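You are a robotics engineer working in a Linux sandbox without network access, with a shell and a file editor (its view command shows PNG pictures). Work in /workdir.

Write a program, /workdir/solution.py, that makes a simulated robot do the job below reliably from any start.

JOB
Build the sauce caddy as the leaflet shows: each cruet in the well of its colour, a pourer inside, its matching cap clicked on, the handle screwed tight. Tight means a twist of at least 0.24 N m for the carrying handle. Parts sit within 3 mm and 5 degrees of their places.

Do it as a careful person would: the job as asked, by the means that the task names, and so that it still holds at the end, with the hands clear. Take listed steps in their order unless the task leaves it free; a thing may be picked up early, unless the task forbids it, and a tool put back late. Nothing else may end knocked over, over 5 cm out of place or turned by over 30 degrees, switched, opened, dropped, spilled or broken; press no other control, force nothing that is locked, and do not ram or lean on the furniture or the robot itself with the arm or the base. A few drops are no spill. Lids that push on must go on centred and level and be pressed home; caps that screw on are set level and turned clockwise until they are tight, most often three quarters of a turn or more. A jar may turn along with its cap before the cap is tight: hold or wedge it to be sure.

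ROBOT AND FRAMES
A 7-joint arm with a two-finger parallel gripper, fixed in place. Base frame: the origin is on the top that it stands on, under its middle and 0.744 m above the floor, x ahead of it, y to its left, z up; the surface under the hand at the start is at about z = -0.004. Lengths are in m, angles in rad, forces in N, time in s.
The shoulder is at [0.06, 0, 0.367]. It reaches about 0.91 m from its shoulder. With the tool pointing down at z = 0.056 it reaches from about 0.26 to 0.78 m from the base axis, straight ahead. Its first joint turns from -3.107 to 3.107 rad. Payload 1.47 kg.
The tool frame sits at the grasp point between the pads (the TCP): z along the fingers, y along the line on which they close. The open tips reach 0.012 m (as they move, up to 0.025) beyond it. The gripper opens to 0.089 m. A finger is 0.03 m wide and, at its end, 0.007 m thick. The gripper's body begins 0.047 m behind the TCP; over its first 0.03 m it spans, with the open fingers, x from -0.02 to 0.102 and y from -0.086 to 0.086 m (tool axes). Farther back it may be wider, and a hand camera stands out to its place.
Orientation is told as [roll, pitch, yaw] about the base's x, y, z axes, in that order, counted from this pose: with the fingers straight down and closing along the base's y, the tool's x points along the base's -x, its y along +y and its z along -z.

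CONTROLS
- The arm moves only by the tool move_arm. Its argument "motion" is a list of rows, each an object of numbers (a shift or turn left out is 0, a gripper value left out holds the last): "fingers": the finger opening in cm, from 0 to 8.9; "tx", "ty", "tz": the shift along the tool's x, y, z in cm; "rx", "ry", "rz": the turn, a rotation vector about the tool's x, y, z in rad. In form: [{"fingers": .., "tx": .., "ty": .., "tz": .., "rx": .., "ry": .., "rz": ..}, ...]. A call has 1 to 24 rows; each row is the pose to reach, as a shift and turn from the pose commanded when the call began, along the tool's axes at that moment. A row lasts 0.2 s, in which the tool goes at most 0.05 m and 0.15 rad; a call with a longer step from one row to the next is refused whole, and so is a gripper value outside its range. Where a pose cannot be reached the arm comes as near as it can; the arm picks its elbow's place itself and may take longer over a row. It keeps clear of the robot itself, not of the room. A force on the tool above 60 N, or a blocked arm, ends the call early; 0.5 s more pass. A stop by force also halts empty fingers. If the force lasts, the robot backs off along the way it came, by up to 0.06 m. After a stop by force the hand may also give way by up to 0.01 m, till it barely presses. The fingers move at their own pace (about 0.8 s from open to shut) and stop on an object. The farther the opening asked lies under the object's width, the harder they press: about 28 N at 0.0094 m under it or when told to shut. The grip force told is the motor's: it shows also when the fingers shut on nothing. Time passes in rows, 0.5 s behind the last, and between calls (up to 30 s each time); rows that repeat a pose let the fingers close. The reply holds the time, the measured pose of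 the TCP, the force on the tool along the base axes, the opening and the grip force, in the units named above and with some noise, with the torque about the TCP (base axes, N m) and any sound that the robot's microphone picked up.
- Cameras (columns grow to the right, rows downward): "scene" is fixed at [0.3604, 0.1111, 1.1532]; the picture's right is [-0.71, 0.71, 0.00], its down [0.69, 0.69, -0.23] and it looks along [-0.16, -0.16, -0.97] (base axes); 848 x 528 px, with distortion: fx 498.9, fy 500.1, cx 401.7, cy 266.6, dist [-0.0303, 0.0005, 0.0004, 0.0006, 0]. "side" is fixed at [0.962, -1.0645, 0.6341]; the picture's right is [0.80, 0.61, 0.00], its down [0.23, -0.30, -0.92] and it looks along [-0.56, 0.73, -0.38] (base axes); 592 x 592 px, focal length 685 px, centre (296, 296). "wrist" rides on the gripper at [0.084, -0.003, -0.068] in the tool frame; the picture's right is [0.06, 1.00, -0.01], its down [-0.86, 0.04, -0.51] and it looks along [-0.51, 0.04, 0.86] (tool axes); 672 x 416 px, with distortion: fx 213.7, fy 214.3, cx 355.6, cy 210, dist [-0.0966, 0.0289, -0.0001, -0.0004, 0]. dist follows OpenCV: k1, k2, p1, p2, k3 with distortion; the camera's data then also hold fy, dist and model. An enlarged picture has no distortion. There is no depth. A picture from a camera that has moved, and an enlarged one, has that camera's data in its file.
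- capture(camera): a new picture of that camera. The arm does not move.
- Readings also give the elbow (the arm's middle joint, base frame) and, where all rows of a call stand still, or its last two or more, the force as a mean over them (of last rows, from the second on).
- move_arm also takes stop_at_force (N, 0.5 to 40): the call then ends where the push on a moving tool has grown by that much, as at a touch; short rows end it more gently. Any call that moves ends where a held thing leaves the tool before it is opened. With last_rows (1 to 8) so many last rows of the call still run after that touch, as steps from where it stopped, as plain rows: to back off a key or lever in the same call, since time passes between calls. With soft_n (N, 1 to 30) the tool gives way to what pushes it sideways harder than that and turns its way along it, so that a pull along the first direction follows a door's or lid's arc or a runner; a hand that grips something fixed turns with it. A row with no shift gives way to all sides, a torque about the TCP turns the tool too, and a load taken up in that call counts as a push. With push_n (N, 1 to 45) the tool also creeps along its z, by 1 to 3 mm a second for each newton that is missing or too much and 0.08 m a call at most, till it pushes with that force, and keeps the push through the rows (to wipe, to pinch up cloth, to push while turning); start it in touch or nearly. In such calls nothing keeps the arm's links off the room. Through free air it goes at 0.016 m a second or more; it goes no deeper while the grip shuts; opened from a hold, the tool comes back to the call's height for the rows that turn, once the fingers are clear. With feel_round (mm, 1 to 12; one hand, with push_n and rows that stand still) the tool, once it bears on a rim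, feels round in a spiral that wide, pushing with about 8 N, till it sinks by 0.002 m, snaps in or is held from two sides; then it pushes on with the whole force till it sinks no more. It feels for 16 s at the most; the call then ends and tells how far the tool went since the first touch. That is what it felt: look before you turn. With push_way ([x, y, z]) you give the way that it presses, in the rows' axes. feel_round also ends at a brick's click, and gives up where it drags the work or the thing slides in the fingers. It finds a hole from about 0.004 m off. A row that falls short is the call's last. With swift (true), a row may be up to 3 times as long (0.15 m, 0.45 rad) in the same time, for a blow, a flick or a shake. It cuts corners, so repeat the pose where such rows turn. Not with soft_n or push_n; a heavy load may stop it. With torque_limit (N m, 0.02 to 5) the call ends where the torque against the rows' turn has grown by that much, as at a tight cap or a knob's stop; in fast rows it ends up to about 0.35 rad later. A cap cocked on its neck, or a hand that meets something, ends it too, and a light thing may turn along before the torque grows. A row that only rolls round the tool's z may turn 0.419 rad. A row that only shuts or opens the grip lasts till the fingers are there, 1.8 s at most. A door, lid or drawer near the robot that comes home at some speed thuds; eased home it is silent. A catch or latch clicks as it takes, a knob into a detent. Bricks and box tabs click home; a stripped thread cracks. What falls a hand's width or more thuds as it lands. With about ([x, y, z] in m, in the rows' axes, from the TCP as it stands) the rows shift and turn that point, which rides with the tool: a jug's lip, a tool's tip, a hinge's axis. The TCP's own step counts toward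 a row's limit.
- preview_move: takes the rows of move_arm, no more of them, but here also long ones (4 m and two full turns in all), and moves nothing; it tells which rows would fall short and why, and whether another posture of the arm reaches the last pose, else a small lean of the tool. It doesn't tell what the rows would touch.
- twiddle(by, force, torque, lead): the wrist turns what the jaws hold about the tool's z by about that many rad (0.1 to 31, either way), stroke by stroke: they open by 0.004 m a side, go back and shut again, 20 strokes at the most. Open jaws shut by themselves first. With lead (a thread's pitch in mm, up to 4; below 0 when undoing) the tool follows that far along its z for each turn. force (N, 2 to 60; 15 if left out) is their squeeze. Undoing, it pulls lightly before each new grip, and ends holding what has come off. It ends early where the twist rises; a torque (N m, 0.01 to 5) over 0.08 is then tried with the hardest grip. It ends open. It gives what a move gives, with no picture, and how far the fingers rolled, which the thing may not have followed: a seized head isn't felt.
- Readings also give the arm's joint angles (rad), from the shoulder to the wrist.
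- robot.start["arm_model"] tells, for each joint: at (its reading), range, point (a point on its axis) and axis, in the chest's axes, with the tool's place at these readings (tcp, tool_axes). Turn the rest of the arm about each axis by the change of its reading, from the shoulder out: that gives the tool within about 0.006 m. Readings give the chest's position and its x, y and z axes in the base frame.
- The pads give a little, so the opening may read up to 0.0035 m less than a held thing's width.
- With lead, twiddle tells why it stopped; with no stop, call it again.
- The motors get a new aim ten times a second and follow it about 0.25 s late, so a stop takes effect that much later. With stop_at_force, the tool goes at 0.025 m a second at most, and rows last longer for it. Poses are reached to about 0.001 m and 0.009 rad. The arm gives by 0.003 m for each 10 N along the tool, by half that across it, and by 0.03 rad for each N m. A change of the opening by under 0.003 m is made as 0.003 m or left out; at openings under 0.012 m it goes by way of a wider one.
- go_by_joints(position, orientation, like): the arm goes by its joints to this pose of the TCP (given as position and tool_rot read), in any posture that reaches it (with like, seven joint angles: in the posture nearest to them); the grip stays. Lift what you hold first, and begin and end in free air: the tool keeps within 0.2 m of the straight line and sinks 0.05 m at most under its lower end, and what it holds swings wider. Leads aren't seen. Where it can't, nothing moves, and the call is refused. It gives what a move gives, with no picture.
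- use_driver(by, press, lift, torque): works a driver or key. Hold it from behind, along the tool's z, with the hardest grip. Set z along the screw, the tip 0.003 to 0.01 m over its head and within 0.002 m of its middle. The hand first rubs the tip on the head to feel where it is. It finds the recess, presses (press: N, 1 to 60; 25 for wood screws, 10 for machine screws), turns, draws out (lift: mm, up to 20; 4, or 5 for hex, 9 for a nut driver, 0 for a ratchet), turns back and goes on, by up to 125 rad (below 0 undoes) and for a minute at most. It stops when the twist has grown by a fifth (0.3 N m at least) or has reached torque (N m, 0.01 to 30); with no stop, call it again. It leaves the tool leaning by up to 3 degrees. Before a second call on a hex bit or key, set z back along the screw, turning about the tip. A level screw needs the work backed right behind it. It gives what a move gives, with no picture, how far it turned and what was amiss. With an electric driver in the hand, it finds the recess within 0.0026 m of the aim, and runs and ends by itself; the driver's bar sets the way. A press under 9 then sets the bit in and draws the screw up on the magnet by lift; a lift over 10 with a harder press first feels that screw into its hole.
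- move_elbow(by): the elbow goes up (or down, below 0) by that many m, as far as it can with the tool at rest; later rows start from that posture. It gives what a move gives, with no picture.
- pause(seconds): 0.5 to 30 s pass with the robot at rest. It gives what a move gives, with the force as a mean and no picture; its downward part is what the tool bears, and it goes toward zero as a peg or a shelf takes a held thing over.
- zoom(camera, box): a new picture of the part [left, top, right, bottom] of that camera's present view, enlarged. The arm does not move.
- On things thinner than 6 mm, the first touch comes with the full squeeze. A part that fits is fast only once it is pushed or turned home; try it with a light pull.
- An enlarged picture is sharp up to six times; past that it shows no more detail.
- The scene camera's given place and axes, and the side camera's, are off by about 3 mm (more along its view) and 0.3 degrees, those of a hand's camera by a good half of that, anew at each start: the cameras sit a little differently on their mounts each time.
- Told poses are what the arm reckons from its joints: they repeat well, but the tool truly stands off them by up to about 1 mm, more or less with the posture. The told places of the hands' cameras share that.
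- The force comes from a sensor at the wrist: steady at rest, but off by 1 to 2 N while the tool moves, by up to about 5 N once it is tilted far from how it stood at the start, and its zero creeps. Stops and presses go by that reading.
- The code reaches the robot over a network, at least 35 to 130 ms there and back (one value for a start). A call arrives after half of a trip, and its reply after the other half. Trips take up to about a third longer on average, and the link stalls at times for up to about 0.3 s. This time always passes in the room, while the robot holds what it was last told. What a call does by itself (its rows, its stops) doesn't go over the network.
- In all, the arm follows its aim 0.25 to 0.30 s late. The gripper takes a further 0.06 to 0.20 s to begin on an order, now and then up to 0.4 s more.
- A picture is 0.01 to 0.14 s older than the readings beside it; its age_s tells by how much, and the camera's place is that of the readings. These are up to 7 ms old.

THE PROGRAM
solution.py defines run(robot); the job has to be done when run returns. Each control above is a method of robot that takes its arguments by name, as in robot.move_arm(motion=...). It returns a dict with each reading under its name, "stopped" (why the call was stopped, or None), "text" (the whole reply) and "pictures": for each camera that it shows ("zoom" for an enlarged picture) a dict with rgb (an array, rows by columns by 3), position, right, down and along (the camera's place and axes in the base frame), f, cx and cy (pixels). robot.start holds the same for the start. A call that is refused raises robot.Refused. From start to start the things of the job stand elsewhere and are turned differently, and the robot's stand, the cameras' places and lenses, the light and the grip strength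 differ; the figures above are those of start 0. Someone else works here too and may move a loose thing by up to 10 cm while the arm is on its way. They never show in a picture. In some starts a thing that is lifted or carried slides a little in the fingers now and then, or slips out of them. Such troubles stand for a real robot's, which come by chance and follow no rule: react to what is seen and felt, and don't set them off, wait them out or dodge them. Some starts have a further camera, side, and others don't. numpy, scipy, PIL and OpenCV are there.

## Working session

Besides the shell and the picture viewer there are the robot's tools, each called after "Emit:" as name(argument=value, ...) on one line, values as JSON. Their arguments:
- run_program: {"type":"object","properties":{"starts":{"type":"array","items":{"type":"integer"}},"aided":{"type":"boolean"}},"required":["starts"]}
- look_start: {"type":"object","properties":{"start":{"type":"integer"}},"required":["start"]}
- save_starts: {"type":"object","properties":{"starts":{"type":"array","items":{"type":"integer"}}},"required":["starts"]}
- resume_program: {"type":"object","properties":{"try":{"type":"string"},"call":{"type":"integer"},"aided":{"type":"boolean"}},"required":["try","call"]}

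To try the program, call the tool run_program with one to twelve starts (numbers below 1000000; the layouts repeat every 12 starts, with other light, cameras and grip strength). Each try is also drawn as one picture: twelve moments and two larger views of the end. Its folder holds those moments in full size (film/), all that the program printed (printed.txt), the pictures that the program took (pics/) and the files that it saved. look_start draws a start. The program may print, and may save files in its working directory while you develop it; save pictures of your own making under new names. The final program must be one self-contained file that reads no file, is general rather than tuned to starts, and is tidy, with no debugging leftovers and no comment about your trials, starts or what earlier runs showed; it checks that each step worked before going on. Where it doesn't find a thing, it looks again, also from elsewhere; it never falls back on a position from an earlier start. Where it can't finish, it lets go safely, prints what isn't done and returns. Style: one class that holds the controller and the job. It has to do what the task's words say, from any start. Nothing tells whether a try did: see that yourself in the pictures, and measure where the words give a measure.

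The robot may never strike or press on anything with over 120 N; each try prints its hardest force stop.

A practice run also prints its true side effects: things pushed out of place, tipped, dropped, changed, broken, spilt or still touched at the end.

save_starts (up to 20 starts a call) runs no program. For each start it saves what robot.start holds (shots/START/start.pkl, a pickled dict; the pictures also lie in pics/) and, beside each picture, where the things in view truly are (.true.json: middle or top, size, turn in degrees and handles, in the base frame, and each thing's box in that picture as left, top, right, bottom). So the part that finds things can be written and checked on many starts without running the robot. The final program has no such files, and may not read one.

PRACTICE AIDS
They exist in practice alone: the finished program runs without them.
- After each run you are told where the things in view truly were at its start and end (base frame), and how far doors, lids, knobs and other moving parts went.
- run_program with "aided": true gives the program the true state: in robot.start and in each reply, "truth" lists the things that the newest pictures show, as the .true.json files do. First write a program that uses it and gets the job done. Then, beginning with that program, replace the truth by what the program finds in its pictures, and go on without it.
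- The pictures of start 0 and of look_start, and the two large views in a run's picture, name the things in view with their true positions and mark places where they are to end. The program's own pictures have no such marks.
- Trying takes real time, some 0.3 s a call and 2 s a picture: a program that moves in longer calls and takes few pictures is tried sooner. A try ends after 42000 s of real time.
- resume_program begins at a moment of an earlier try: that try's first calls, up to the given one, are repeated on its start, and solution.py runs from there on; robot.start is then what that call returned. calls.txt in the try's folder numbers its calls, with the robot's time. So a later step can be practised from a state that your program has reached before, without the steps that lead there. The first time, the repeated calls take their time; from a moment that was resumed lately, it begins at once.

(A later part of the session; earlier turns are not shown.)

Emit:
run_program(starts=[733339,733337,733334,604800])

```text
start 733339: the program ran to its end; ended at 302 s after 194 calls; force stops 0; side effects: none; picture: runs/047_start733339/film.png
truly, at the start (base frame, m): round caddy base middle [0.296, -0.285, 0.034], turned -104.0 degrees; steel sleeve middle [0.419, -0.132, 0.01], turned 139.0 degrees; five-ring guard middle [0.391, -0.565, 0.005], turned -89.0 degrees; white cruet middle [0.423, -0.35, 0.035], turned 112.0 degrees; pourer middle [0.211, -0.487, 0.011], turned -75.0 degrees; black cruet middle [0.102, -0.235, 0.035], turned -5.0 degrees; pourer middle [0.169, -0.305, 0.011], turned -140.0 degrees; yellow cruet middle [0.367, 0.143, 0.035], turned -112.0 degrees; pourer middle [0.253, -0.165, 0.011], turned -12.0 degrees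; red cruet middle [0.4, 0.017, 0.035], turned -118.0 degrees; pourer middle [0.277, -0.111, 0.011], turned -25.0 degrees; green cruet middle [0.203, -0.037, 0.035], turned -51.0 degrees; pourer middle [0.13, -0.484, 0.011], turned -57.0 degrees; carrying handle middle [0.053, -0.433, 0.013], turned 172.0 degrees; white cruet cap middle [0.135, -0.587, 0.013], turned 4.0 degrees; black cruet cap middle [0.256, -0.529, 0.013], turned 105.0 degrees
truly, at the end (base frame, m): round caddy base middle [0.296, -0.285, 0.034], turned -104.0 degrees; steel sleeve middle [0.419, -0.132, 0.01], turned 139.0 degrees; five-ring guard middle [0.391, -0.565, 0.005], turned -89.0 degrees; white cruet middle [0.353, -0.3, 0.053], turned 153.0 degrees; pourer middle [0.211, -0.487, 0.011], turned -75.0 degrees; black cruet middle [0.327, -0.236, 0.053], turned -97.0 degrees; pourer middle [0.169, -0.305, 0.011], turned -140.0 degrees; yellow cruet middle [0.258, -0.241, 0.053], turned -111.0 degrees; pourer middle [0.253, -0.165, 0.011], turned -12.0 degrees; red cruet middle [0.241, -0.308, 0.053], turned 137.0 degrees; pourer middle [0.277, -0.111, 0.011], turned -25.0 degrees; green cruet middle [0.3, -0.344, 0.053], turned -108.0 degrees; pourer middle [0.13, -0.484, 0.011], turned -57.0 degrees; carrying handle middle [-0.004, -0.418, 0.013], turned -110.0 degrees; white cruet cap middle [0.135, -0.587, 0.013], turned 4.0 degrees; black cruet cap middle [0.256, -0.529, 0.013], turned 105.0 degrees
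irm
    raise InterruptedError(f"the {part.kind} is not where it was")
InterruptedError: the handle is not where it was

start 733337: the program ran to its end; ended at 756 s after 441 calls; force stops 0; side effects: caddy handle is still touched; picture: runs/047_start733337/film.png
truly, at the start (base frame, m): round caddy base middle [0.29, -0.291, 0.027], turned -87.0 degrees; steel sleeve middle [0.153, -0.375, 0.004], turned 67.0 degrees; five-ring guard middle [0.321, -0.539, -0.001], turned -124.0 degrees; white cruet middle [0.155, -0.292, 0.028], turned -148.0 degrees; pourer middle [0.186, -0.508, 0.005], turned -75.0 degrees; black cruet middle [0.363, 0.145, 0.028], turned 145.0 degrees; pourer middle [0.375, 0.006, 0.005], turned 158.0 degrees; yellow cruet middle [0.426, -0.031, 0.028], turned -126.0 degrees; pourer middle [0.526, 0.124, 0.005], turned -167.0 degrees; red cruet middle [0.378, -0.147, 0.028], turned -89.0 degrees; pourer middle [0.044, -0.472, 0.005], turned 178.0 degrees; green cruet middle [0.516, -0.015, 0.028], turned 5.0 degrees; pourer middle [0.124, -0.514, 0.005], turned -95.0 degrees; carrying handle middle [0.248, -0.417, 0.006], turned 178.0 degrees; white cruet cap middle [0.054, -0.163, 0.007], turned 28.0 degrees; black cruet cap middle [0.427, -0.31, 0.007], turned 23.0 degrees
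truly, at the end (base frame, m): round caddy base middle [0.29, -0.291, 0.027], turned -87.0 degrees; steel sleeve middle [0.153, -0.375, 0.004], turned 67.0 degrees; five-ring guard middle [0.321, -0.539, -0.001], turned -124.0 degrees; white cruet middle [0.346, -0.29, 0.045], turned -78.0 degrees; pourer middle [0.186, -0.508, 0.005], turned -75.0 degrees; black cruet middle [0.306, -0.238, 0.045], turned -104.0 degrees; pourer middle [0.375, 0.006, 0.005], turned 158.0 degrees; yellow cruet middle [0.244, -0.261, 0.045], turned 167.0 degrees; pourer middle [0.526, 0.124, 0.005], turned -167.0 degrees; red cruet middle [0.247, -0.327, 0.045], turned -86.0 degrees; pourer middle [0.044, -0.472, 0.005], turned 178.0 degrees; green cruet middle [0.31, -0.343, 0.045], turned -168.0 degrees; pourer middle [0.124, -0.514, 0.005], turned -95.0 degrees; carrying handle middle [0.29, -0.291, 0.147], turned 66.0 degrees; white cruet cap middle [0.054, -0.163, 0.007], turned 28.0 degrees; black cruet cap middle [0.427, -0.31, 0.007], turned 23.0 degrees
Trying again: the cruet slipped out of the fingers.
'got to the seat'

start 733334: the program ran to its end; ended at 573 s after 335 calls; force stops 0; side effects: caddy handle is still touched; picture: runs/047_start733334/film.png
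truly, at the start (base frame, m): round caddy base middle [0.311, -0.114, 0.036], turned -99.0 degrees; steel sleeve middle [0.435, -0.227, 0.012], turned -29.0 degrees; five-ring guard middle [0.472, -0.394, 0.007], turned -62.0 degrees; white cruet middle [0.328, 0.039, 0.037], turned -116.0 degrees; pourer middle [0.135, -0.48, 0.013], turned -58.0 degrees; black cruet middle [0.399, 0.235, 0.037], turned 7.0 degrees; pourer middle [0.349, 0.101, 0.013], turned -21.0 degrees; yellow cruet middle [0.425, 0.03, 0.037], turned 143.0 degrees; pourer middle [0.236, -0.453, 0.013], turned 144.0 degrees; red cruet middle [0.417, 0.094, 0.037], turned -34.0 degrees; pourer middle [0.195, -0.26, 0.013], turned -170.0 degrees; green cruet middle [0.227, 0.01, 0.037], turned -36.0 degrees; pourer middle [0.25, 0.196, 0.013], turned 74.0 degrees; carrying handle middle [0.25, -0.396, 0.015], turned -30.0 degrees; white cruet cap middle [0.008, -0.341, 0.015], turned -89.0 degrees; black cruet cap middle [0.111, -0.247, 0.015], turned 134.0 degrees
truly, at the end (base frame, m): round caddy base middle [0.311, -0.114, 0.036], turned -99.0 degrees; steel sleeve middle [0.435, -0.227, 0.012], turned -29.0 degrees; five-ring guard middle [0.472, -0.394, 0.007], turned -62.0 degrees; white cruet middle [0.369, -0.122, 0.054], turned 0.0 degrees; pourer middle [0.135, -0.48, 0.013], turned -58.0 degrees; black cruet middle [0.338, -0.062, 0.054], turned 105.0 degrees; pourer middle [0.349, 0.101, 0.013], turned -21.0 degrees; yellow cruet middle [0.271, -0.073, 0.054], turned 179.0 degrees; pourer middle [0.236, -0.453, 0.013], turned 144.0 degrees; red cruet middle [0.26, -0.14, 0.054], turned 27.0 degrees; pourer middle [0.195, -0.26, 0.013], turned -170.0 degrees; green cruet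 middle [0.322, -0.171, 0.054], turned -124.0 degrees; pourer middle [0.25, 0.196, 0.013], turned 74.0 degrees; carrying handle middle [0.312, -0.113, 0.16], turned -112.0 degrees; white cruet cap middle [0.008, -0.341, 0.015], turned -89.0 degrees; black cruet cap middle [0.111, -0.247, 0.015], turned 134.0 degrees
'got to the seat'

start 604800: the program ran to its end; ended at 479 s after 288 calls; force stops 0; side effects: caddy handle is still touched; picture: runs/047_start604800/film.png
truly, at the start (base frame, m): round caddy base middle [0.284, 0.102, 0.036], turned -37.0 degrees; steel sleeve middle [0.2, -0.094, 0.01], turned 53.0 degrees; five-ring guard middle [0.554, -0.08, 0.005], turned -34.0 degrees; white cruet middle [0.433, 0.156, 0.037], turned -173.0 degrees; pourer middle [0.457, -0.282, 0.012], turned 0.0 degrees; black cruet middle [0.194, 0.233, 0.037], turned 27.0 degrees; pourer middle [0.339, -0.179, 0.012], turned 40.0 degrees; yellow cruet middle [0.366, -0.124, 0.037], turned -26.0 degrees; pourer middle [0.144, 0.356, 0.012], turned -15.0 degrees; red cruet middle [0.186, 0.404, 0.037], turned 67.0 degrees; pourer middle [0.238, 0.312, 0.012], turned -26.0 degrees; green cruet middle [0.077, 0.302, 0.037], turned 16.0 degrees; pourer middle [0.207, -0.292, 0.012], turned 141.0 degrees; carrying handle middle [0.408, -0.049, 0.014], turned 32.0 degrees; white cruet cap middle [0.416, -0.19, 0.014], turned -23.0 degrees; black cruet cap middle [0.077, 0.4, 0.014], turned -94.0 degrees
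truly, at the end (base frame, m): round caddy base middle [0.284, 0.102, 0.036], turned -37.0 degrees; steel sleeve middle [0.2, -0.094, 0.01], turned 53.0 degrees; five-ring guard middle [0.554, -0.08, 0.005], turned -34.0 degrees; white cruet middle [0.322, 0.152, 0.057], turned -106.0 degrees; pourer middle [0.457, -0.282, 0.012], turned 0.0 degrees; black cruet middle [0.248, 0.154, 0.057], turned 32.0 degrees; pourer middle [0.339, -0.179, 0.012], turned 40.0 degrees; yellow cruet middle [0.224, 0.085, 0.057], turned -113.0 degrees; pourer middle [0.144, 0.356, 0.012], turned -15.0 degrees; red cruet middle [0.283, 0.04, 0.057], turned -160.0 degrees; pourer middle [0.238, 0.312, 0.012], turned -26.0 degrees; green cruet middle [0.344, 0.082, 0.057], turned 5.0 degrees; pourer middle [0.207, -0.292, 0.012], turned 141.0 degrees; carrying handle middle [0.285, 0.103, 0.173], turned 82.0 degrees; white cruet cap middle [0.416, -0.19, 0.014], turned -23.0 degrees; black cruet cap middle [0.077, 0.4, 0.014], turned -94.0 degrees
'got to the seat'
```

```bash
cd /workdir && for s in 733337 733334 604800; do echo == $s; awk '/> pick handle/{p=1} p' runs/047_start$s/log.txt | grep -A1 "> pick\|> set_down\|GRIP\|sightings\|PRINT" | grep "> pick\|POSE\|> set_down\|GRIP\|sightings\|PRINT" | cut -c1-150; done; python3 dev/v.py 046_604809:82,82r,83r; grep -h "confirm view.* base" runs/04[06]*/log.txt runs/030*/log.txt | awk '$6<0.45' | cut -c1-100
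```

```text
== 733337
 494.4 #299 > pick handle/None@[202.8, -411.9, 4.0] ax[0.99, -0.09, 0.04] P[0.0, 0.0, 0.057, 0.0, 3.142]
 494.4 #300  POSE P[0.229, -0.414, 0.023, 2.049, -0.45] cost 44.0214 44.0214
 511.1 #311  GRIP view86 handle 0.7861 [-0.0795, 0.0249, 0.0573] -0.0033
 511.1 #311 > set_down
 511.1 #312  POSE P[0.388, -0.11, 0.05, 1.703, 1.154] cost 5.295 5.295
 522.9 #318  GRIP view87 handle 0.762 [0.4622, 3.0997, 0.1826] -0.0721
 550.4 #334   sightings handle 0.73/655[379, -128]t180y-108 0.33/526[377, -128] 0.30/657[503, -182]t180y-66 0.22/675[330, -155]t87y34 0.22/677[430, -1
 571.5 #346    sightings handle 0.68/1411[379, -128]t180y-129
 571.5 #346  > pick handle/None@[379.4, -128.1, 76.7] ax[-0.0, -0.0, -1.0] P[0.0, 0.0, 0.057, 0.0, 3.142]
 571.5 #347   POSE P[0.38, -0.123, 0.046, 1.364, 0.95] cost 35.4841 35.4841
 592.1 #357   GRIP view98 handle 0.9472 [-0.6198, 0.1448, 0.7032] -0.0239
 592.1 #357   > set_down P[0.0, 0.0, 0.057, 0.0, 3.142]
 592.1 #358    POSE P[0.402, -0.086, 0.025, -1.02, -0.35] cost 29.4555 29.4555
 615.9 #365    GRIP view99 handle 0.8056 [-1.0234, 0.0514, -0.0774] 0.0015
 642.1 #383    sightings handle 0.67/1169[399, -89]t87y-133 0.39/1220[415, -72]t87y45
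 642.1 #383  > pick handle/None@[427.9, -57.6, 4.0] ax[-0.69, -0.73, 0.04] P[0.0, 0.0, 0.057, 0.0, 3.142]
 642.1 #384   POSE P[0.375, -0.113, 0.018, -1.159, 0.0] cost 27.3857 27.3857
 665.5 #395   GRIP view106 handle 0.7039 [1.1952, -0.7438, -0.2525] -0.0011
 665.5 #395   > set_down P[0.0, 0.0, 0.057, 0.0, 3.142]
 665.5 #396    POSE P[0.12, -0.283, 0.018, 0.824, -0.0] cost 6.3341 6.3341
 691.2 #402    GRIP view107 handle 0.7096 [0.1462, 0.0211, 0.0941] -0.0026
 716.1 #421    sightings handle 0.62/1195[100, -311]t87y53
 716.1 #421  > pick handle/None@[74.5, -346.1, 4.0] ax[0.59, 0.81, 0.04] P[0.0, 0.0, 0.057, 0.0, 3.142]
 716.1 #422   POSE P[0.123, -0.28, 0.021, -2.287, -0.35] cost 6.2928 6.2928
 734.0 #432   GRIP view114 handle 0.6838 [-0.3502, 0.3577, 0.0323] 0.0014
 756.1 #441 PRINT 'got to the seat'
== 733334
 322.8 #194 > pick handle/None@[289.7, -417.5, 12.5] ax[-0.86, 0.5, 0.04] P[0.0, 0.0, 0.059, 0.0, 3.142]
 322.8 #195  POSE P[0.267, -0.404, 0.031, -0.572, -0.45] cost 43.6327 43.6327
 340.3 #207  GRIP view59 handle 0.7565 [0.1052, 0.2599, 0.1406] -0.006
 340.3 #207 > set_down
 340.3 #208  POSE P[0.159, -0.369, 0.061, 1.696, 1.156] cost 4.7084 4.7084
 357.8 #215  GRIP view60 handle 0.7527 [-0.4161, 0.2225, 0.0034] -0.0016
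 384.5 #231   sightings handle 0.70/725[142, -371]t180y-43
 407.1 #245    sightings handle 0.65/1479[142, -371]t180y35
 407.1 #245  > pick handle/None@[142.0, -371.2, 87.5] ax[0.0, 0.0, -1.0] P[0.0, 0.0, 0.059, 0.0, 3.142]
 407.1 #246   POSE P[0.146, -0.368, 0.055, 1.212, 0.95] cost 34.9765 34.9765
 428.2 #256   GRIP view71 handle 0.9835 [-0.3707, -0.5416, 0.4539] -0.0032
 428.2 #256   > set_down P[0.0, 0.0, 0.059, 0.0, 3.142]
 428.2 #257    POSE P[0.215, -0.362, 0.034, -0.145, -0.35] cost 29.3573 29.3573
 446.6 #262    GRIP view72 handle 0.9435 [-0.1032, 0.4854, -0.0994] 0.0084
 470.6 #280    sightings handle 0.57/1257[214, -361]t87y120
 470.6 #280  > pick handle/None@[236.0, -399.1, 11.9] ax[-0.5, 0.86, 0.05] P[0.0, 0.0, 0.059, 0.0, 3.142]
 470.6 #281   POSE P[0.196, -0.331, 0.026, -0.134, 0.0] cost 27.3402 27.3402
 493.4 #291   GRIP view79 handle 0.6218 [1.1266, -0.3574, 1.4886] -0.016
 493.4 #291   > set_down P[0.0, 0.0, 0.059, 0.0, 3.142]
 493.4 #292    POSE P[0.138, -0.375, 0.027, 1.731, -0.009] cost 6.3727 6.3727
 517.0 #298    GRIP view80 handle 0.6315 [-0.082, 0.3757, 0.2495] -0.0044
 542.3 #317    sightings handle 0.59/1213[104, -378]t87y2 0.33/1284[79, -378]t87y-178
 542.3 #317  > pick handle/None@[59.2, -379.8, 12.5] ax[1.0, 0.05, 0.04] P[0.0, 0.0, 0.059, 0.0, 3.142]
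 542.3 #318   POSE P[0.145, -0.375, 0.03, -1.398, -0.45] cost 6.2484 6.2484
 561.4 #328   GRIP view87 handle 0.5537 [0.0289, 0.1735, -0.8331] -0.0039
 573.2 #335 PRINT 'got to the seat'
== 604800
 317.9 #191 > pick handle/None@[449.1, -21.5, 11.9] ax[-0.85, -0.53, 0.04] P[0.0, 0.0, 0.064, 0.0, 3.142]
 317.9 #192  POSE P[0.426, -0.036, 0.031, -0.656, -0.45] cost 43.1699 43.1699
 332.7 #203  GRIP view59 handle 0.7984 [-0.3013, -0.1086, 0.0875] -0.0034
 332.7 #203 > set_down
 332.7 #204  POSE P[0.445, 0.03, 0.067, -1.992, 1.166] cost 5.8127 5.8127
 345.8 #209  GRIP view60 handle 0.8629 [-0.3528, -0.3406, -0.0855] 0.0037
 369.2 #223   sightings handle 0.71/801[436, 47]t180y0 0.29/731[509, -24]t180y153 0.29/555[564, 123]t87y-40 0.25/571[541, -46]t87y32
 391.4 #236    sightings handle 0.68/1639[436, 45]t180y134
 391.4 #236  > pick handle/None@[436.2, 45.5, 93.5] ax[-0.0, 0.0, -1.0] P[0.0, 0.0, 0.064, 0.0, 3.142]
 391.4 #237   POSE P[0.436, 0.041, 0.057, -1.513, 0.95] cost 34.9916 34.9916
 409.5 #247   GRIP view71 handle 0.957 [-0.0469, -0.2426, -0.7352] -0.0134
 409.5 #247   > set_down P[0.0, 0.0, 0.064, 0.0, 3.142]
 409.5 #248    POSE P[0.414, -0.013, 0.034, -1.015, -0.35] cost 29.4372 29.4372
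 426.8 #254    GRIP view72 handle 0.7776 [-0.2152, 0.0022, -0.2367] 0.0061
 447.9 #271    sightings handle 0.63/1246[418, -16]t87y-126
 447.9 #271  > pick handle/None@[446.7, 22.2, 11.9] ax[-0.6, -0.8, 0.04] P[0.0, 0.0, 0.064, 0.0, 3.142]
 447.9 #272   POSE P[0.393, -0.05, 0.027, 2.061, -0.35] cost 8.5884 8.5884
 466.0 #282   GRIP view79 handle 0.6374 [-0.1478, -0.2305, -0.7181] 0.0027
 479.4 #288 PRINT 'got to the seat'
 468.5 #287   confirm view83 base 0.26 shown 0.78 d [1.0, -1.0, 1.4] yaw 0.102
 405.0 #259  confirm view69 base 0.19 shown 0.73 d [1.3, -0.0, 0.7] yaw 0.100
 509.3 #325   confirm view82 base 0.30 shown 0.26 d [-6.3, -0.2, 0.7] yaw 0.107
 557.0 #344   confirm view85 base 0.31 shown 0.30 d [4.5, 2.4, -0.1] yaw 0.092
 398.7 #241   confirm view67 base 0.28 shown 0.65 d [-0.1, 0.1, 0.1] yaw 0.089
 410.1 #248  confirm view69 base 0.22 shown 0.72 d [-0.1, 0.1, 0.5] yaw 0.097
 450.4 #273   confirm view74 base 0.29 shown 0.22 d [5.0, -2.2, -0.1] yaw 0.103
 363.1 #231   confirm view67 base 0.24 shown 0.71 d [-0.9, -0.2, -0.2] yaw 0.095
 999.3 #710  confirm view163 base 0.25 shown 0.90 d [-0.1, 0.9, 0.5] yaw 0.096
 368.0 #240  confirm view69 base 0.22 shown 0.75 d [0.1, 0.1, 0.5] yaw 0.092
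 846.7 #496   confirm view114 base 0.21 shown 1.00 d [-1.5, 2.6, -0.1] yaw 0.101
 400.4 #268  confirm view79 base 0.28 shown 0.73 d [-0.2, -0.4, 0.2] yaw 0.087
 931.7 #622   confirm view147 base 0.21 shown 0.98 d [-1.2, -1.0, -0.3] yaw 0.099
 947.8 #634  confirm view149 base 0.21 shown 0.90 d [-2.4, -0.2, -0.3] yaw 0.097
 483.9 #297  confirm view85 base 0.25 shown 0.72 d [-0.3, 0.4, -0.1] yaw 0.092
 586.7 #356   confirm view98 base 0.36 shown 0.27 d [-5.7, 3.7, -0.4] yaw 0.093
 831.8 #559   confirm view134 base 0.21 shown 0.81 d [-1.0, -0.2, 0.0] yaw 0.097
 495.9 #309   confirm view82 base 0.27 shown 0.17 d [-0.1, 2.6, 1.1] yaw 0.099
 935.9 #576   confirm view130 base 0.25 shown 0.67 d [5.0, 3.8, 0.6] yaw 0.095
 980.8 #610   confirm view137 base 0.21 shown 0.82 d [-1.1, -1.4, 1.0] yaw 0.098
 449.1 #263   confirm view77 base 0.30 shown 0.75 d [-0.1, 0.8, -0.5] yaw 0.097
 905.8 #562  confirm view137 base 0.25 shown 0.92 d [-1.2, 0.7, 0.1] yaw 0.101
 430.9 #264  confirm view71 base 0.24 shown 0.70 d [-0.2, 0.2, -0.4] yaw 0.096
```

View /tmp/v.png

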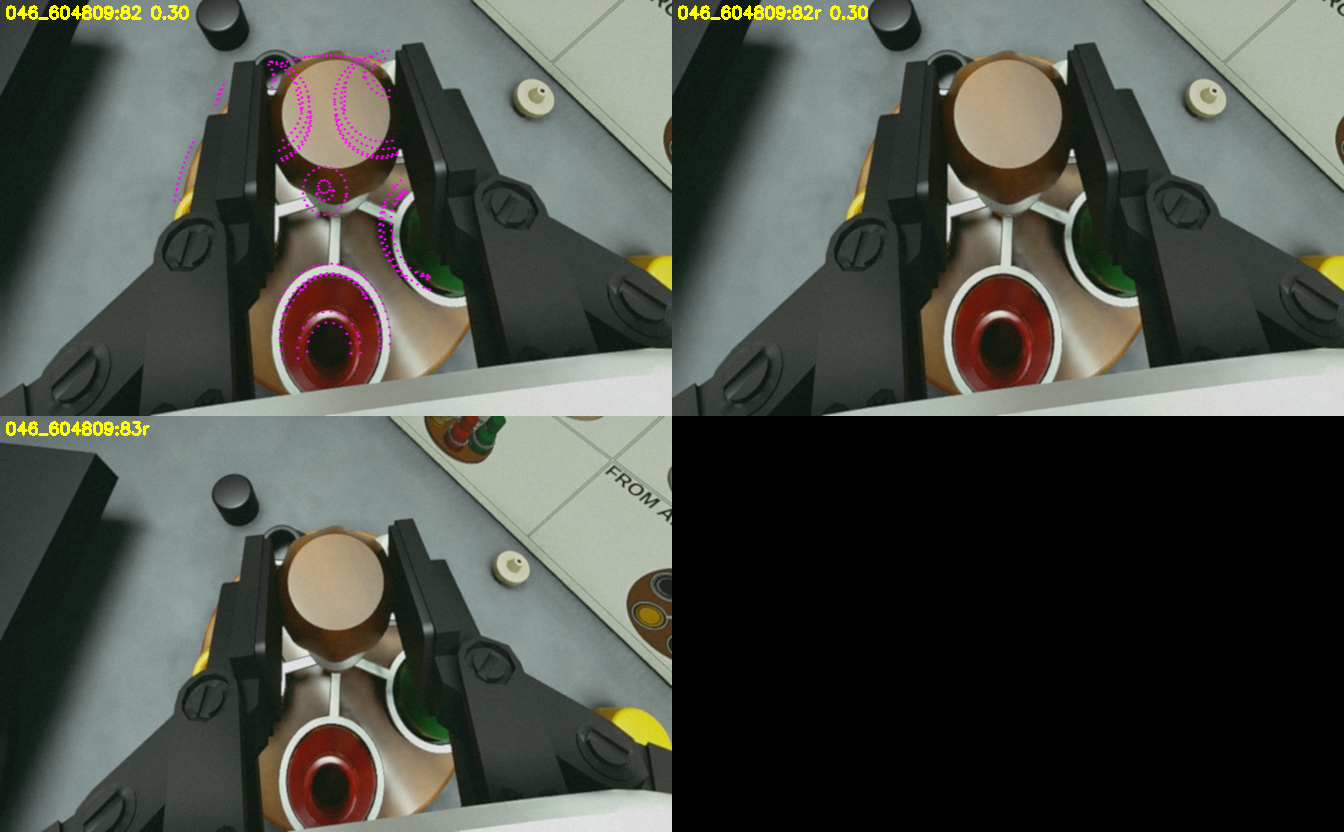

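```bash
cd /workdir && wc -l src/*.py && grep -n "def " src/40_survey.py src/50_job.py && cat dev/build.sh
```

```text
  126 src/10_head.py
  352 src/20_arm.py
  428 src/30_vision.py
  164 src/40_survey.py
  620 src/50_job.py
 1690 total
src/40_survey.py:3:    def look_wide(self):
src/40_survey.py:8:    def overview(self, position, twist):
src/40_survey.py:12:    def find_base(self, position):
src/40_survey.py:26:    def measure_base(self):
src/40_survey.py:53:    def name_colours(paints):
src/40_survey.py:59:    def shared_area(one, other):
src/40_survey.py:64:    def overlap(self, one, other):
src/40_survey.py:69:    def find_parts(self):
src/40_survey.py:91:    def sort_out(self, views):
src/40_survey.py:103:    def on_leaflet(self, places, across, up):
src/40_survey.py:113:    def rate_leaflets(self, views, places, margin):
src/40_survey.py:126:    def find_leaflet(self, views):
src/40_survey.py:142:    def map_work_area(self):
src/40_survey.py:151:    def map_bare_table(self, views):
src/50_job.py:4:    def by_ends(grip):
src/50_job.py:7:    def width(self, kind, grip=FINGERS_DOWN):
src/50_job.py:14:    def opening(self, kind, grip):
src/50_job.py:17:    def look_at(self, part):
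src/50_job.py:20:    def note_pose(self, part, pose):
src/50_job.py:27:    def spun(self, part, most):
src/50_job.py:35:    def confirm(self, part, search=0.012):
src/50_job.py:51:    def posed(part, pose):
src/50_job.py:54:    def others(self, part):
src/50_job.py:60:    def paint_misfit(part, seen):
src/50_job.py:65:    def may_be(self, part, seen):
src/50_job.py:76:    def visit(self, viewpoint, opening=None):
src/50_job.py:85:    def inspect(self, part, place):
src/50_job.py:111:    def promising_spots(self, hints, near=None):
src/50_job.py:121:    def review(self, views, around):
src/50_job.py:128:    def search(self, part, nearby=True):
src/50_job.py:159:    def grips(self, part):
src/50_job.py:189:    def onward_cost(self, part, grip, seat):
src/50_job.py:194:    def pickings(self, part, resting, seat):
src/50_job.py:204:    def shoves(self, part, seat):
src/50_job.py:225:    def shove(self, part, seat):
src/50_job.py:243:    def pick(self, part, seat):
src/50_job.py:266:    def lift(self, rise):
src/50_job.py:280:    def grasp(self, part, width):
src/50_job.py:287:    def check_grip(self, view):
src/50_job.py:294:        def fit(pose, shifts=slides):
src/50_job.py:307:    def let_go(self, spare):
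src/50_job.py:314:    def upright_lean(self, grip):
src/50_job.py:318:    def holding_at(self, grip, foot, twist, lean=None):
src/50_job.py:323:    def setting_lean(self, part, grip):
src/50_job.py:336:    def set_down(self, seat=None):
src/50_job.py:347:        def touching(spot, twist):
src/50_job.py:353:        def settled(pose):
src/50_job.py:372:    def seat_of(self, kind, colour):
src/50_job.py:376:    def over_seat(self, part, seat):
src/50_job.py:379:    def guard_skew(self, pose):
src/50_job.py:383:    def seatings(self, part, grip, seat):
src/50_job.py:393:    def aim(self, seat):
src/50_job.py:411:    def insert(self, seat, may_detour):
src/50_job.py:443:    def feel_in(self, pose, on_cruet):
src/50_job.py:450:    def sight_in_seat(self, part, seat):
src/50_job.py:461:    def check_seated(self, part, seat):
src/50_job.py:477:    def screw_tight(self, handle):
src/50_job.py:498:    def tighten(self, push):
src/50_job.py:511:    def click_on(self, cap):
src/50_job.py:524:    def clicks_home(self, part, seat):
src/50_job.py:534:    def install(self, kind, colour):
src/50_job.py:557:    def put_in(self, part, seat, may_detour):
src/50_job.py:578:    def recover(self, upset):
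src/50_job.py:584:    def back_off(self):
src/50_job.py:591:    def give_up(self):
src/50_job.py:603:    def build(self):
src/50_job.py:619:def run(robot):
#!/bin/bash
# build.sh [final]
cd /workdir
python3 - "$1" <<'P'
import sys,glob
s='\n'.join(open(f).read().rstrip('\n')+'\n' for f in sorted(glob.glob('src/*.py')))
open('dev/clean.py','w').write(s)
if sys.argv[1]=='final': s=''.join(l for l in s.splitlines(True) if 'self.log(' not in l)
if sys.argv[1]!='final': s+=open('dev/trace.py').read()
if sys.argv[1] not in('','final'): s+=open(sys.argv[1]).read()
open('solution.py','w').write(s); compile(s,'solution.py','exec'); print(len(s.split('\n')),'lines')
P
```

```bash
cd /workdir && cat src/10_head.py && cat src/40_survey.py
```

```text
"""Builds the sauce caddy: sleeve, cruets, guard, handle, pourers and caps, in the leaflet's order.

Every part is a set of turned solids whose edges are fitted to enlarged pictures of the wrist
camera. Poses are 4 x 4 matrices in the base frame; a part's origin is the middle of its foot.
"""
import itertools
import re
from types import SimpleNamespace

import cv2
import numpy as np
from scipy import ndimage
from scipy.optimize import linear_sum_assignment
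from scipy.spatial import ConvexHull
from scipy.spatial.transform import Rotation

COLOURS = ("green", "red", "yellow", "black", "white")
FIFTH = 2 * np.pi / 5

# The kit's proportions in mm; its true size is measured. A solid has an outer wall and a bore,
# both as (radius, height) from the foot up, and the circles that show as edges (rims).
WELL_CIRCLE = 58.0
WELLS = [(WELL_CIRCLE * np.cos(k * FIFTH), WELL_CIRCLE * np.sin(k * FIFTH)) for k in range(5)]
SHAPES = {
    "base": [dict(wall=[(88.5, 0), (88.5, 16.8), (87.4, 18.7)], rims=[(87.8, 18.4)]),
             dict(wall=[(4, 18.7), (4, 72.5), (2.8, 74)], rims=[(2.8, 74)])]
            + [dict(at=at, wall=[(26.3, 18.7), (26.3, 25.9)], bore=[(21.8, 18.7), (21.8, 24.6), (23.2, 25.9)],
                    rims=[(26.3, 18.8), (26.3, 25.9), (21.8, 18.8), (21.8, 24.6)]) for at in WELLS],
    "guard": [dict(wall=[(11, 0), (11, 16)], bore=[(4.5, 0), (4.5, 16)], rims=[(10.9, 16), (4.5, 16)])]
             + [dict(at=at, wall=[(26.8, 0), (26.8, 5.1)], bore=[(23, 0), (23, 5.1)],
                     rims=[(26.8, 5.1), (23, 5.1)]) for at in WELLS],
    "sleeve": [dict(wall=[(9, 0), (9, 25.5), (8.5, 26)], bore=[(5.7, 0), (4.65, 1.2), (4.65, 24.8), (5.7, 26)],
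                    rims=[(9, 0.8), (8.8, 25.8), (4.65, 24.8), (4.65, 1.2)])],
    "cruet": [dict(wall=[(20, 0), (21, 1.5), (21, 46.5), (19.9, 50), (11.8, 60), (11.8, 76)],
                   bore=[(8.2, 20), (8.2, 74.7), (9.4, 76)],
                   rims=[(20.9, 1.4), (11.7, 75.7), (8.2, 74.7)])],
    "pourer": [dict(wall=[(7.7, 0), (7.7, 10), (11.4, 10), (11.4, 18), (4.8, 18), (2.9, 29)],
                    rims=[(7.7, 1), (11.4, 10), (11.4, 18), (4.8, 18), (2.9, 29), (1.4, 29)])],
    "cap": [dict(wall=[(16, 0), (16, 31.5), (14.5, 33)], bore=[(13, 0), (12.3, 1), (12.3, 30)],
                 rims=[(16, 0.3), (12.3, 1), (15.8, 31.7)])],
    "handle": [dict(wall=[(14, 0), (14, 4), (8, 9), (8, 62), (10, 62), (16.8, 70), (16.8, 82), (11.7, 90)],
                    bore=[(5, 0), (4.3, 1), (4.3, 20)], rims=[(14, 0), (14, 4), (10, 62), (11.7, 90)])],
}
# The ways a part can rest on the table: its axis' tilt in degrees, and the height (mm) of its plainest edges.
RESTS = {
    "base": [(0, 24), (0, 49), (0, 93.5), (0, 118)],
    "guard": [(0, 5)],
    "sleeve": [(0, 25.5), (90, 9)],
    "cruet": [(0, 75.3), (90, 21)],
    "pourer": [(0, 18), (68, 10), (90, 11), (128, 8)],
    "cap": [(0, 32), (90, 16), (180, 32.5)],
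    "handle": [(87.5, 15), (0, 90), (180, 90)],
}
# Paint against the table beside it: redness, yellowness and lightness, as logarithms of ratios.
PAINTS = {"green": (-0.4, 0.15, -0.45), "red": (0.65, 0.45, -0.45), "yellow": (0.17, 0.95, -0.15),
          "black": (0.0, 0.05, -0.75), "white": (0.0, 0.07, 0.25)}
# Heights in mm over a part's foot: where it is gripped (and how wide it is there) and how low the fingertips go.
# seat is the height of its foot in the finished caddy; from entry above that it can touch what it goes onto,
# and from guided above it, it may be let go. The fingers then open by spare (m), which is enough to shed
# a light part that clings to a pad. span (m) is how much a picture of it takes in.
HANDLING = {
    "sleeve": SimpleNamespace(grip=17, width=18, tips=8, seat=18, entry=56, guided=25, spare=0.012, span=0.085),
    "cruet": SimpleNamespace(grip=38, width=42, tips=28, seat=18, entry=7, guided=3.5, spare=0.012, span=0.12),
    "guard": SimpleNamespace(grip=12, width=22, tips=6.5, seat=44, entry=30, guided=10, spare=0.012, span=0.2),
    "handle": SimpleNamespace(grip=76, width=32.5, tips=62, seat=60, entry=14, guided=9, spare=0.012, span=0.14),
    "pourer": SimpleNamespace(grip=14, width=22.8, tips=7, seat=84, entry=10, guided=6, spare=0.028, span=0.085),
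    "cap": SimpleNamespace(grip=23, width=32, tips=14, seat=86, entry=27, guided=4, spare=0.012, span=0.085),
}
STEPS = ([("sleeve", None)] + [("cruet", colour) for colour in COLOURS] + [("guard", None), ("handle", None)]
         + [("pourer", colour) for colour in COLOURS] + [("cap", colour) for colour in COLOURS])
# The least score of a fit that is believed.
PLAIN = {"base": 0.38, "guard": 0.55, "sleeve": 0.5, "cruet": 0.45, "pourer": 0.5, "cap": 0.5, "handle": 0.45}
LEAFLET_HEIGHT, LEAFLET_SLOPE = 0.72, np.pi / 3  # as a share of its width, and in rad

SHOULDER, SHOULDER_HEIGHT = np.array([0.06, 0.0]), 0.367
UPPER_ARM, FOREARM, ELBOW_CROOK = 0.298, 0.351, 0.177
SWAY = 0.15  # how far the upper arm may lean back
FINGERS_DOWN = np.diag([-1.0, 1.0, -1.0, 1.0])
UP = np.array([0.0, 0.0, 1.0])
LOOKOUT_HEIGHT = 0.35
WIDEST = 0.089
SIDEWAYS_GIVE = 0.0002  # m for each newton
TWISTS = np.linspace(-2.85, 2.85, 39)
DETOUR = 12.0  # the awkwardness from which it pays to set a part down and grip it anew
GRAZING = 100.0  # the awkwardness of a pose that may just touch something: a last resort
SHAFT = 16.0  # mm across; a handle that stands on its head is taken there
FACET = np.pi / 4  # the handle's head has eight sides
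STROKE, WOUND_BACK = 4 * FACET, -2.0
TIGHT = 0.24  # N m
# A finger's stretches: from and to how far behind its tip, and how thick.
FINGER = ((0, 0.017, 0.007), (0.017, 0.04, 0.0115), (0.04, 0.054, 0.018), (0.054, 0.067, 0.028))
JAWS = ((-0.015, -0.045, -0.047), (0.015, 0.045, 0.025))  # the box that the fingertips sweep as they close
CORNERS = np.array([(x, y, z) for x in (0, 1) for y in (0, 1) for z in (0, 1)])


class CaddyBuilder:
    """The arm's controller, its eyes and the job."""

    def __init__(self, robot):
        self.robot, self.troubles = robot, (RuntimeError, InterruptedError, ValueError, robot.Refused)
        self.parts, self.base, self.wells = [], None, {}
        self.held = self.grip = None
        self.snapped, self.sprung, self.knocks, self.offers = False, np.zeros(3), 0, 0
        self.read(robot.start)
        self.mount_fix, self.scale, self.table = np.eye(4), 1.0, -0.004
        self.first_view = self.view_of(robot.start["pictures"]["wrist"])
        self.overviews, self.table_tints, self.work_area, self.roomy_places = [], None, None, None
        self.leaflet, self.tried = np.zeros((0, 3)), []

    # ------------------------------------------------------------------ geometry

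    @staticmethod
    def frame(shift=(0, 0, 0), turn=(0, 0, 0)):
        pose = np.eye(4)
        pose[:3, :3] = cv2.Rodrigues(np.array(turn, float))[0]
        pose[:3, 3] = shift
        return pose

    @staticmethod
    def apply(pose, points):
        return np.asarray(points) @ pose[:3, :3].T + pose[:3, 3]

    @staticmethod
    def wrap(angle, period=2 * np.pi):
        return (angle + period / 2) % period - period / 2

    # ------------------------------------------------------------------ taking stock

    def look_wide(self):
        """Two pictures that together cover the table on one side of the hand."""
        camera = self.tool @ np.linalg.inv(self.first_view.tool) @ self.first_view.told
        return [self.look(self.apply(camera, (side, -0.19, 1)), 0.83) for side in (-0.42, 0.42)]

    def overview(self, position, twist):
        self.cruise(self.path(self.stance(self.tool), np.array([*position[:2], LOOKOUT_HEIGHT, twist, 0])))
        return self.look_wide()

    def find_base(self, position):
        """Finds the base, and roughly the kit's size, by looking round from over a place."""
        for twist in (0.0, 1.5, 2.9, -1.5):
            best = []
            for view in self.overview(position, twist):
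                for self.scale in np.arange(0.88, 1.13, 0.04):
                    for pose in self.likely_poses(view, "base", RESTS["base"][0], position, 0.5, 1):
                        base = self.fit(view, SimpleNamespace(kind="base", pose=pose), 0.002, rise=0.01)
                        best.append((base.score * min(1, base.shown + 0.3), self.scale, base))
            merit, self.scale, base = max(best, key=lambda entry: entry[0], default=(0, 1.0, None))
            if merit > 0.5:
                return base
        raise RuntimeError("the base was not found")

    def measure_base(self):
        """Views the base from all sides, which also tells the table's height and the camera's true seat."""
        position = self.tool[:3, 3]
        for _ in range(4):
            base = self.find_base(position)
            position, views = base.pose[:3, 3], []
            for distance, twist, lean in ((0.28, -1.2, 0), (0.16, -2.2, 0.3), (0.1, -1, 0), (0.13, 0, -0.4),
                                          (0.16, 1, 0), (0.1, 2.2, 0.3), (0.28, 1.5, 0)):
                pose = self.backed(self.tool_pose(position + 0.045 * UP, twist, lean), distance)
                self.cruise(self.path(self.stance(self.tool), self.stance(pose)))
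                views.append(self.look(position + 0.02 * UP, 0.22))
                seen = self.fit(views[-1], base, 0.012, rise=0.01, tilt=0.01)
                if seen.score < PLAIN["base"]:
                    break
            else:
                for search in (0.012, 0.004, 0.002):
                    fits = [self.fit(view, base, search, rise=0.01, tilt=0.01) for view in views]
                    base.pose = self.fit_mount(base.pose, fits)
                fits = [self.fit(view, base, 0.002) for view in views]
                if max(np.linalg.norm((fit.pose - base.pose)[:3, 3]) for fit in fits) < 0.0015:
                    self.table = base.pose[2, 3]
                    self.base = self.appraise(views, base, ())
                    self.parts, self.wells = [self.base], dict(zip(self.name_colours(self.base.paint), WELLS))
                    return
        raise RuntimeError("the base could not be measured")

    @staticmethod
    def name_colours(paints):
        """Gives each of five paints another of the five colours."""
        misfit = ((np.vstack(paints)[:, None] - [PAINTS[colour] for colour in COLOURS]) ** 2).sum(2)
        return [COLOURS[k] for k in linear_sum_assignment(misfit)[1]]

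    @staticmethod
    def shared_area(one, other):
        """How much of the table (mm^2) two sets of points both cover."""
        one, other = (cv2.convexHull(np.float32(points[:, :2] * 1e3)) for points in (one, other))
        return cv2.intersectConvexConvex(one, other)[0]

    def overlap(self, one, other):
        """Whether two parts would take up the same piece of the table."""
        both = self.surface(one), self.surface(other)
        return self.shared_area(*both) > 0.2 * min(ConvexHull(points[:, :2] * 1e3).volume for points in both)

    def find_parts(self):
        """Finds all loose parts and tells their colours apart."""
        views, middle = [], self.bearing(self.base.pose[:3, 3])
        for aside, twist in ((-0.65, 1.57), (-0.65, -1.57), (0, -1.57), (0, 1.57), (0.7, 1.57), (0.7, -1.57)):
            views += self.overview(SHOULDER + 0.38 * np.array([np.cos(middle + aside), np.sin(middle + aside)]), twist)
        missing, seen = self.sort_out(views)
        self.map_bare_table(views)
        self.find_leaflet(views)
        views.clear()
        self.map_work_area()
        for kind in missing:
            part = SimpleNamespace(kind=kind, pose=self.base.pose, colour=None, seat=None, lost=True, paint=None)
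            hints = [hint for hint in seen if hint.kind == kind and self.may_be(part, hint)]
            if not any(self.inspect(part, spot) for spot in self.promising_spots(hints)[:3]):
                self.search(part, nearby=False)
            self.parts.append(part)
            self.map_work_area()
        for kind in ("cruet", "cap"):
            five = [part for part in self.parts if part.kind == kind]
            for part, colour in zip(five, self.name_colours([part.paint for part in five])):
                part.colour = colour

    def sort_out(self, views):
        """Takes the best sightings that can all be true at once; gives the kinds still missing and all sightings."""
        missing = [kind for kind, _ in STEPS]
        seen = [part for kind in HANDLING for part in self.sightings(
            views, kind, self.base.pose[:3, 3], 0.7, missing.count(kind) + 2, upset=False)]
        for part in sorted(seen, key=lambda part: -part.score - 0.1 * (part.kind in ("handle", "cruet"))):
            if part.kind in missing and part.score > PLAIN[part.kind] and not any(
                    self.overlap(part, other) for other in self.parts):
                self.parts.append(part)
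                missing.remove(part.kind)
        return missing, seen

    def on_leaflet(self, places, across, up):
        """Points on the leaflet at shares of its width and height.

        A place tells how far its foot and its two sides are from the base's middle, and in which direction it stands.
        """
        foot, right, left, way = places.T[..., None]
        rise = up * (left - right) * LEAFLET_HEIGHT
        spots = (foot + rise * np.cos(LEAFLET_SLOPE) + 1j * (right + across * (left - right))) * np.exp(1j * way)
        return np.dstack([spots.real, spots.imag, rise * np.sin(LEAFLET_SLOPE)]) + self.base.pose[:3, 3]

    def rate_leaflets(self, views, places, margin):
        """For each place, how much lighter and yellower it is just inside the leaflet's lower half than outside."""
        shares = np.linspace(0.04, 0.96, 12)
        outline = np.array([[*shares, *np.repeat([0, 1], 12)], [*np.zeros(12), *np.tile(shares / 2, 2)]]) - 0.5
        rims = np.array([self.on_leaflet(places, *(0.5 + outline * size)) for size in (1 - margin, 1 + margin)])
        merits = np.zeros(len(places))
        for view in views:
            pixels, tint = self.project(view, rims), self.tint(cv2.blur(view.rgb, (3, 3)))
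            _, yellower, lighter = (self.sample(tint, pixels[0]) - self.sample(tint, pixels[1])).T
            contrast = np.clip(lighter + 4 * yellower, 0, 0.4) * (lighter > -0.05)
            merits += ((contrast.T - 0.1) * ((pixels > 0) & (pixels < view.size)).all((0, 3))).sum(1)
        return merits

    def find_leaflet(self, views):
        """Finds the leaflet's stand, which the hand could topple, and keeps points on its face and its sides."""
        foot, aside, way = np.mgrid[0.1:0.4:0.015, -0.2:0.2:0.025, 0:2 * np.pi:0.08].reshape(3, -1)
        places = np.column_stack([foot, aside - 0.21, aside + 0.21, way])
        places = places[np.argsort(self.rate_leaflets(views, places, 0.09))[-6:]]
        feet = np.mgrid[-0.02:0.02:0.001, 0:1, 0:1, -0.08:0.08:0.005].reshape(4, -1).T
        widths = np.mgrid[0:1, -0.09:0.09:0.003, -0.09:0.09:0.003, 0:1].reshape(4, -1).T
        for place, (changes, margin) in itertools.product(places, ((feet, 0.02), (widths, 0.015), (feet, 0.012))):
            place += changes[self.rate_leaflets(views, place + changes, margin).argmax()]
        merits = self.rate_leaflets(views, places, 0.03)
        self.log("LEAFLET", places[merits.argmax()], np.diff(places[merits.argmax()])[1], merits.max())
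        if merits.max() > 15:
            face = self.on_leaflet(places, *np.mgrid[0:1:32j, 0:1:24j].reshape(2, -1))[merits.argmax()]
            sides = np.r_[face[:24], face[-24:]]
            self.leaflet = np.vstack([face, *np.linspace(sides, sides * [1, 1, 0] + self.table * UP, 8)])

    def map_work_area(self):
        """Notes the area over which the kit lies, and where in it the hand has room."""
        points = np.vstack([SHOULDER] + [self.surface(part)[:, :2] for part in self.parts])
        self.work_area = ConvexHull(points).equations
        places = np.array([SHOULDER + radius * np.array([np.cos(angle), np.sin(angle)])
                           for radius in np.arange(0.31, 0.53, 0.035) for angle in np.arange(-2, 2, 0.035 / radius)])
        beyond = self.beyond_work_area(places)
        self.roomy_places = places[beyond <= max(-0.05, np.sort(beyond)[15])]

    def map_bare_table(self, views):
        """Keeps of some views only what in them looks like the table round the parts."""
        tints = (self.tint(cv2.blur(view.rgb, (5, 5))) for view in views)
        if not self.overviews:
            beside = np.vstack([self.ring_round(part, 0.1 if part is self.base else 0.04) for part in self.parts])
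            self.table_tints = np.vstack([self.tint(self.sample(
                cv2.blur(view.rgb, (5, 5)), self.project(view, beside)[None])[0][self.in_sight(view, beside)])
                for view in views])
        usual = np.median(self.table_tints, axis=0)
        spread = np.maximum(5 * np.median(abs(self.table_tints - usual), axis=0), [0.04, 0.06, 0.2])
        for view, tint in zip(views, tints):
            bare = np.uint8(cv2.blur(np.float32((abs(tint - usual) < spread).all(2)), (15, 15)) > 0.8)
            camera = {key: value for key, value in vars(view).items() if key not in ("rgb", "slopes", "field")}
            self.overviews.append(SimpleNamespace(**camera, bare=bare))
```

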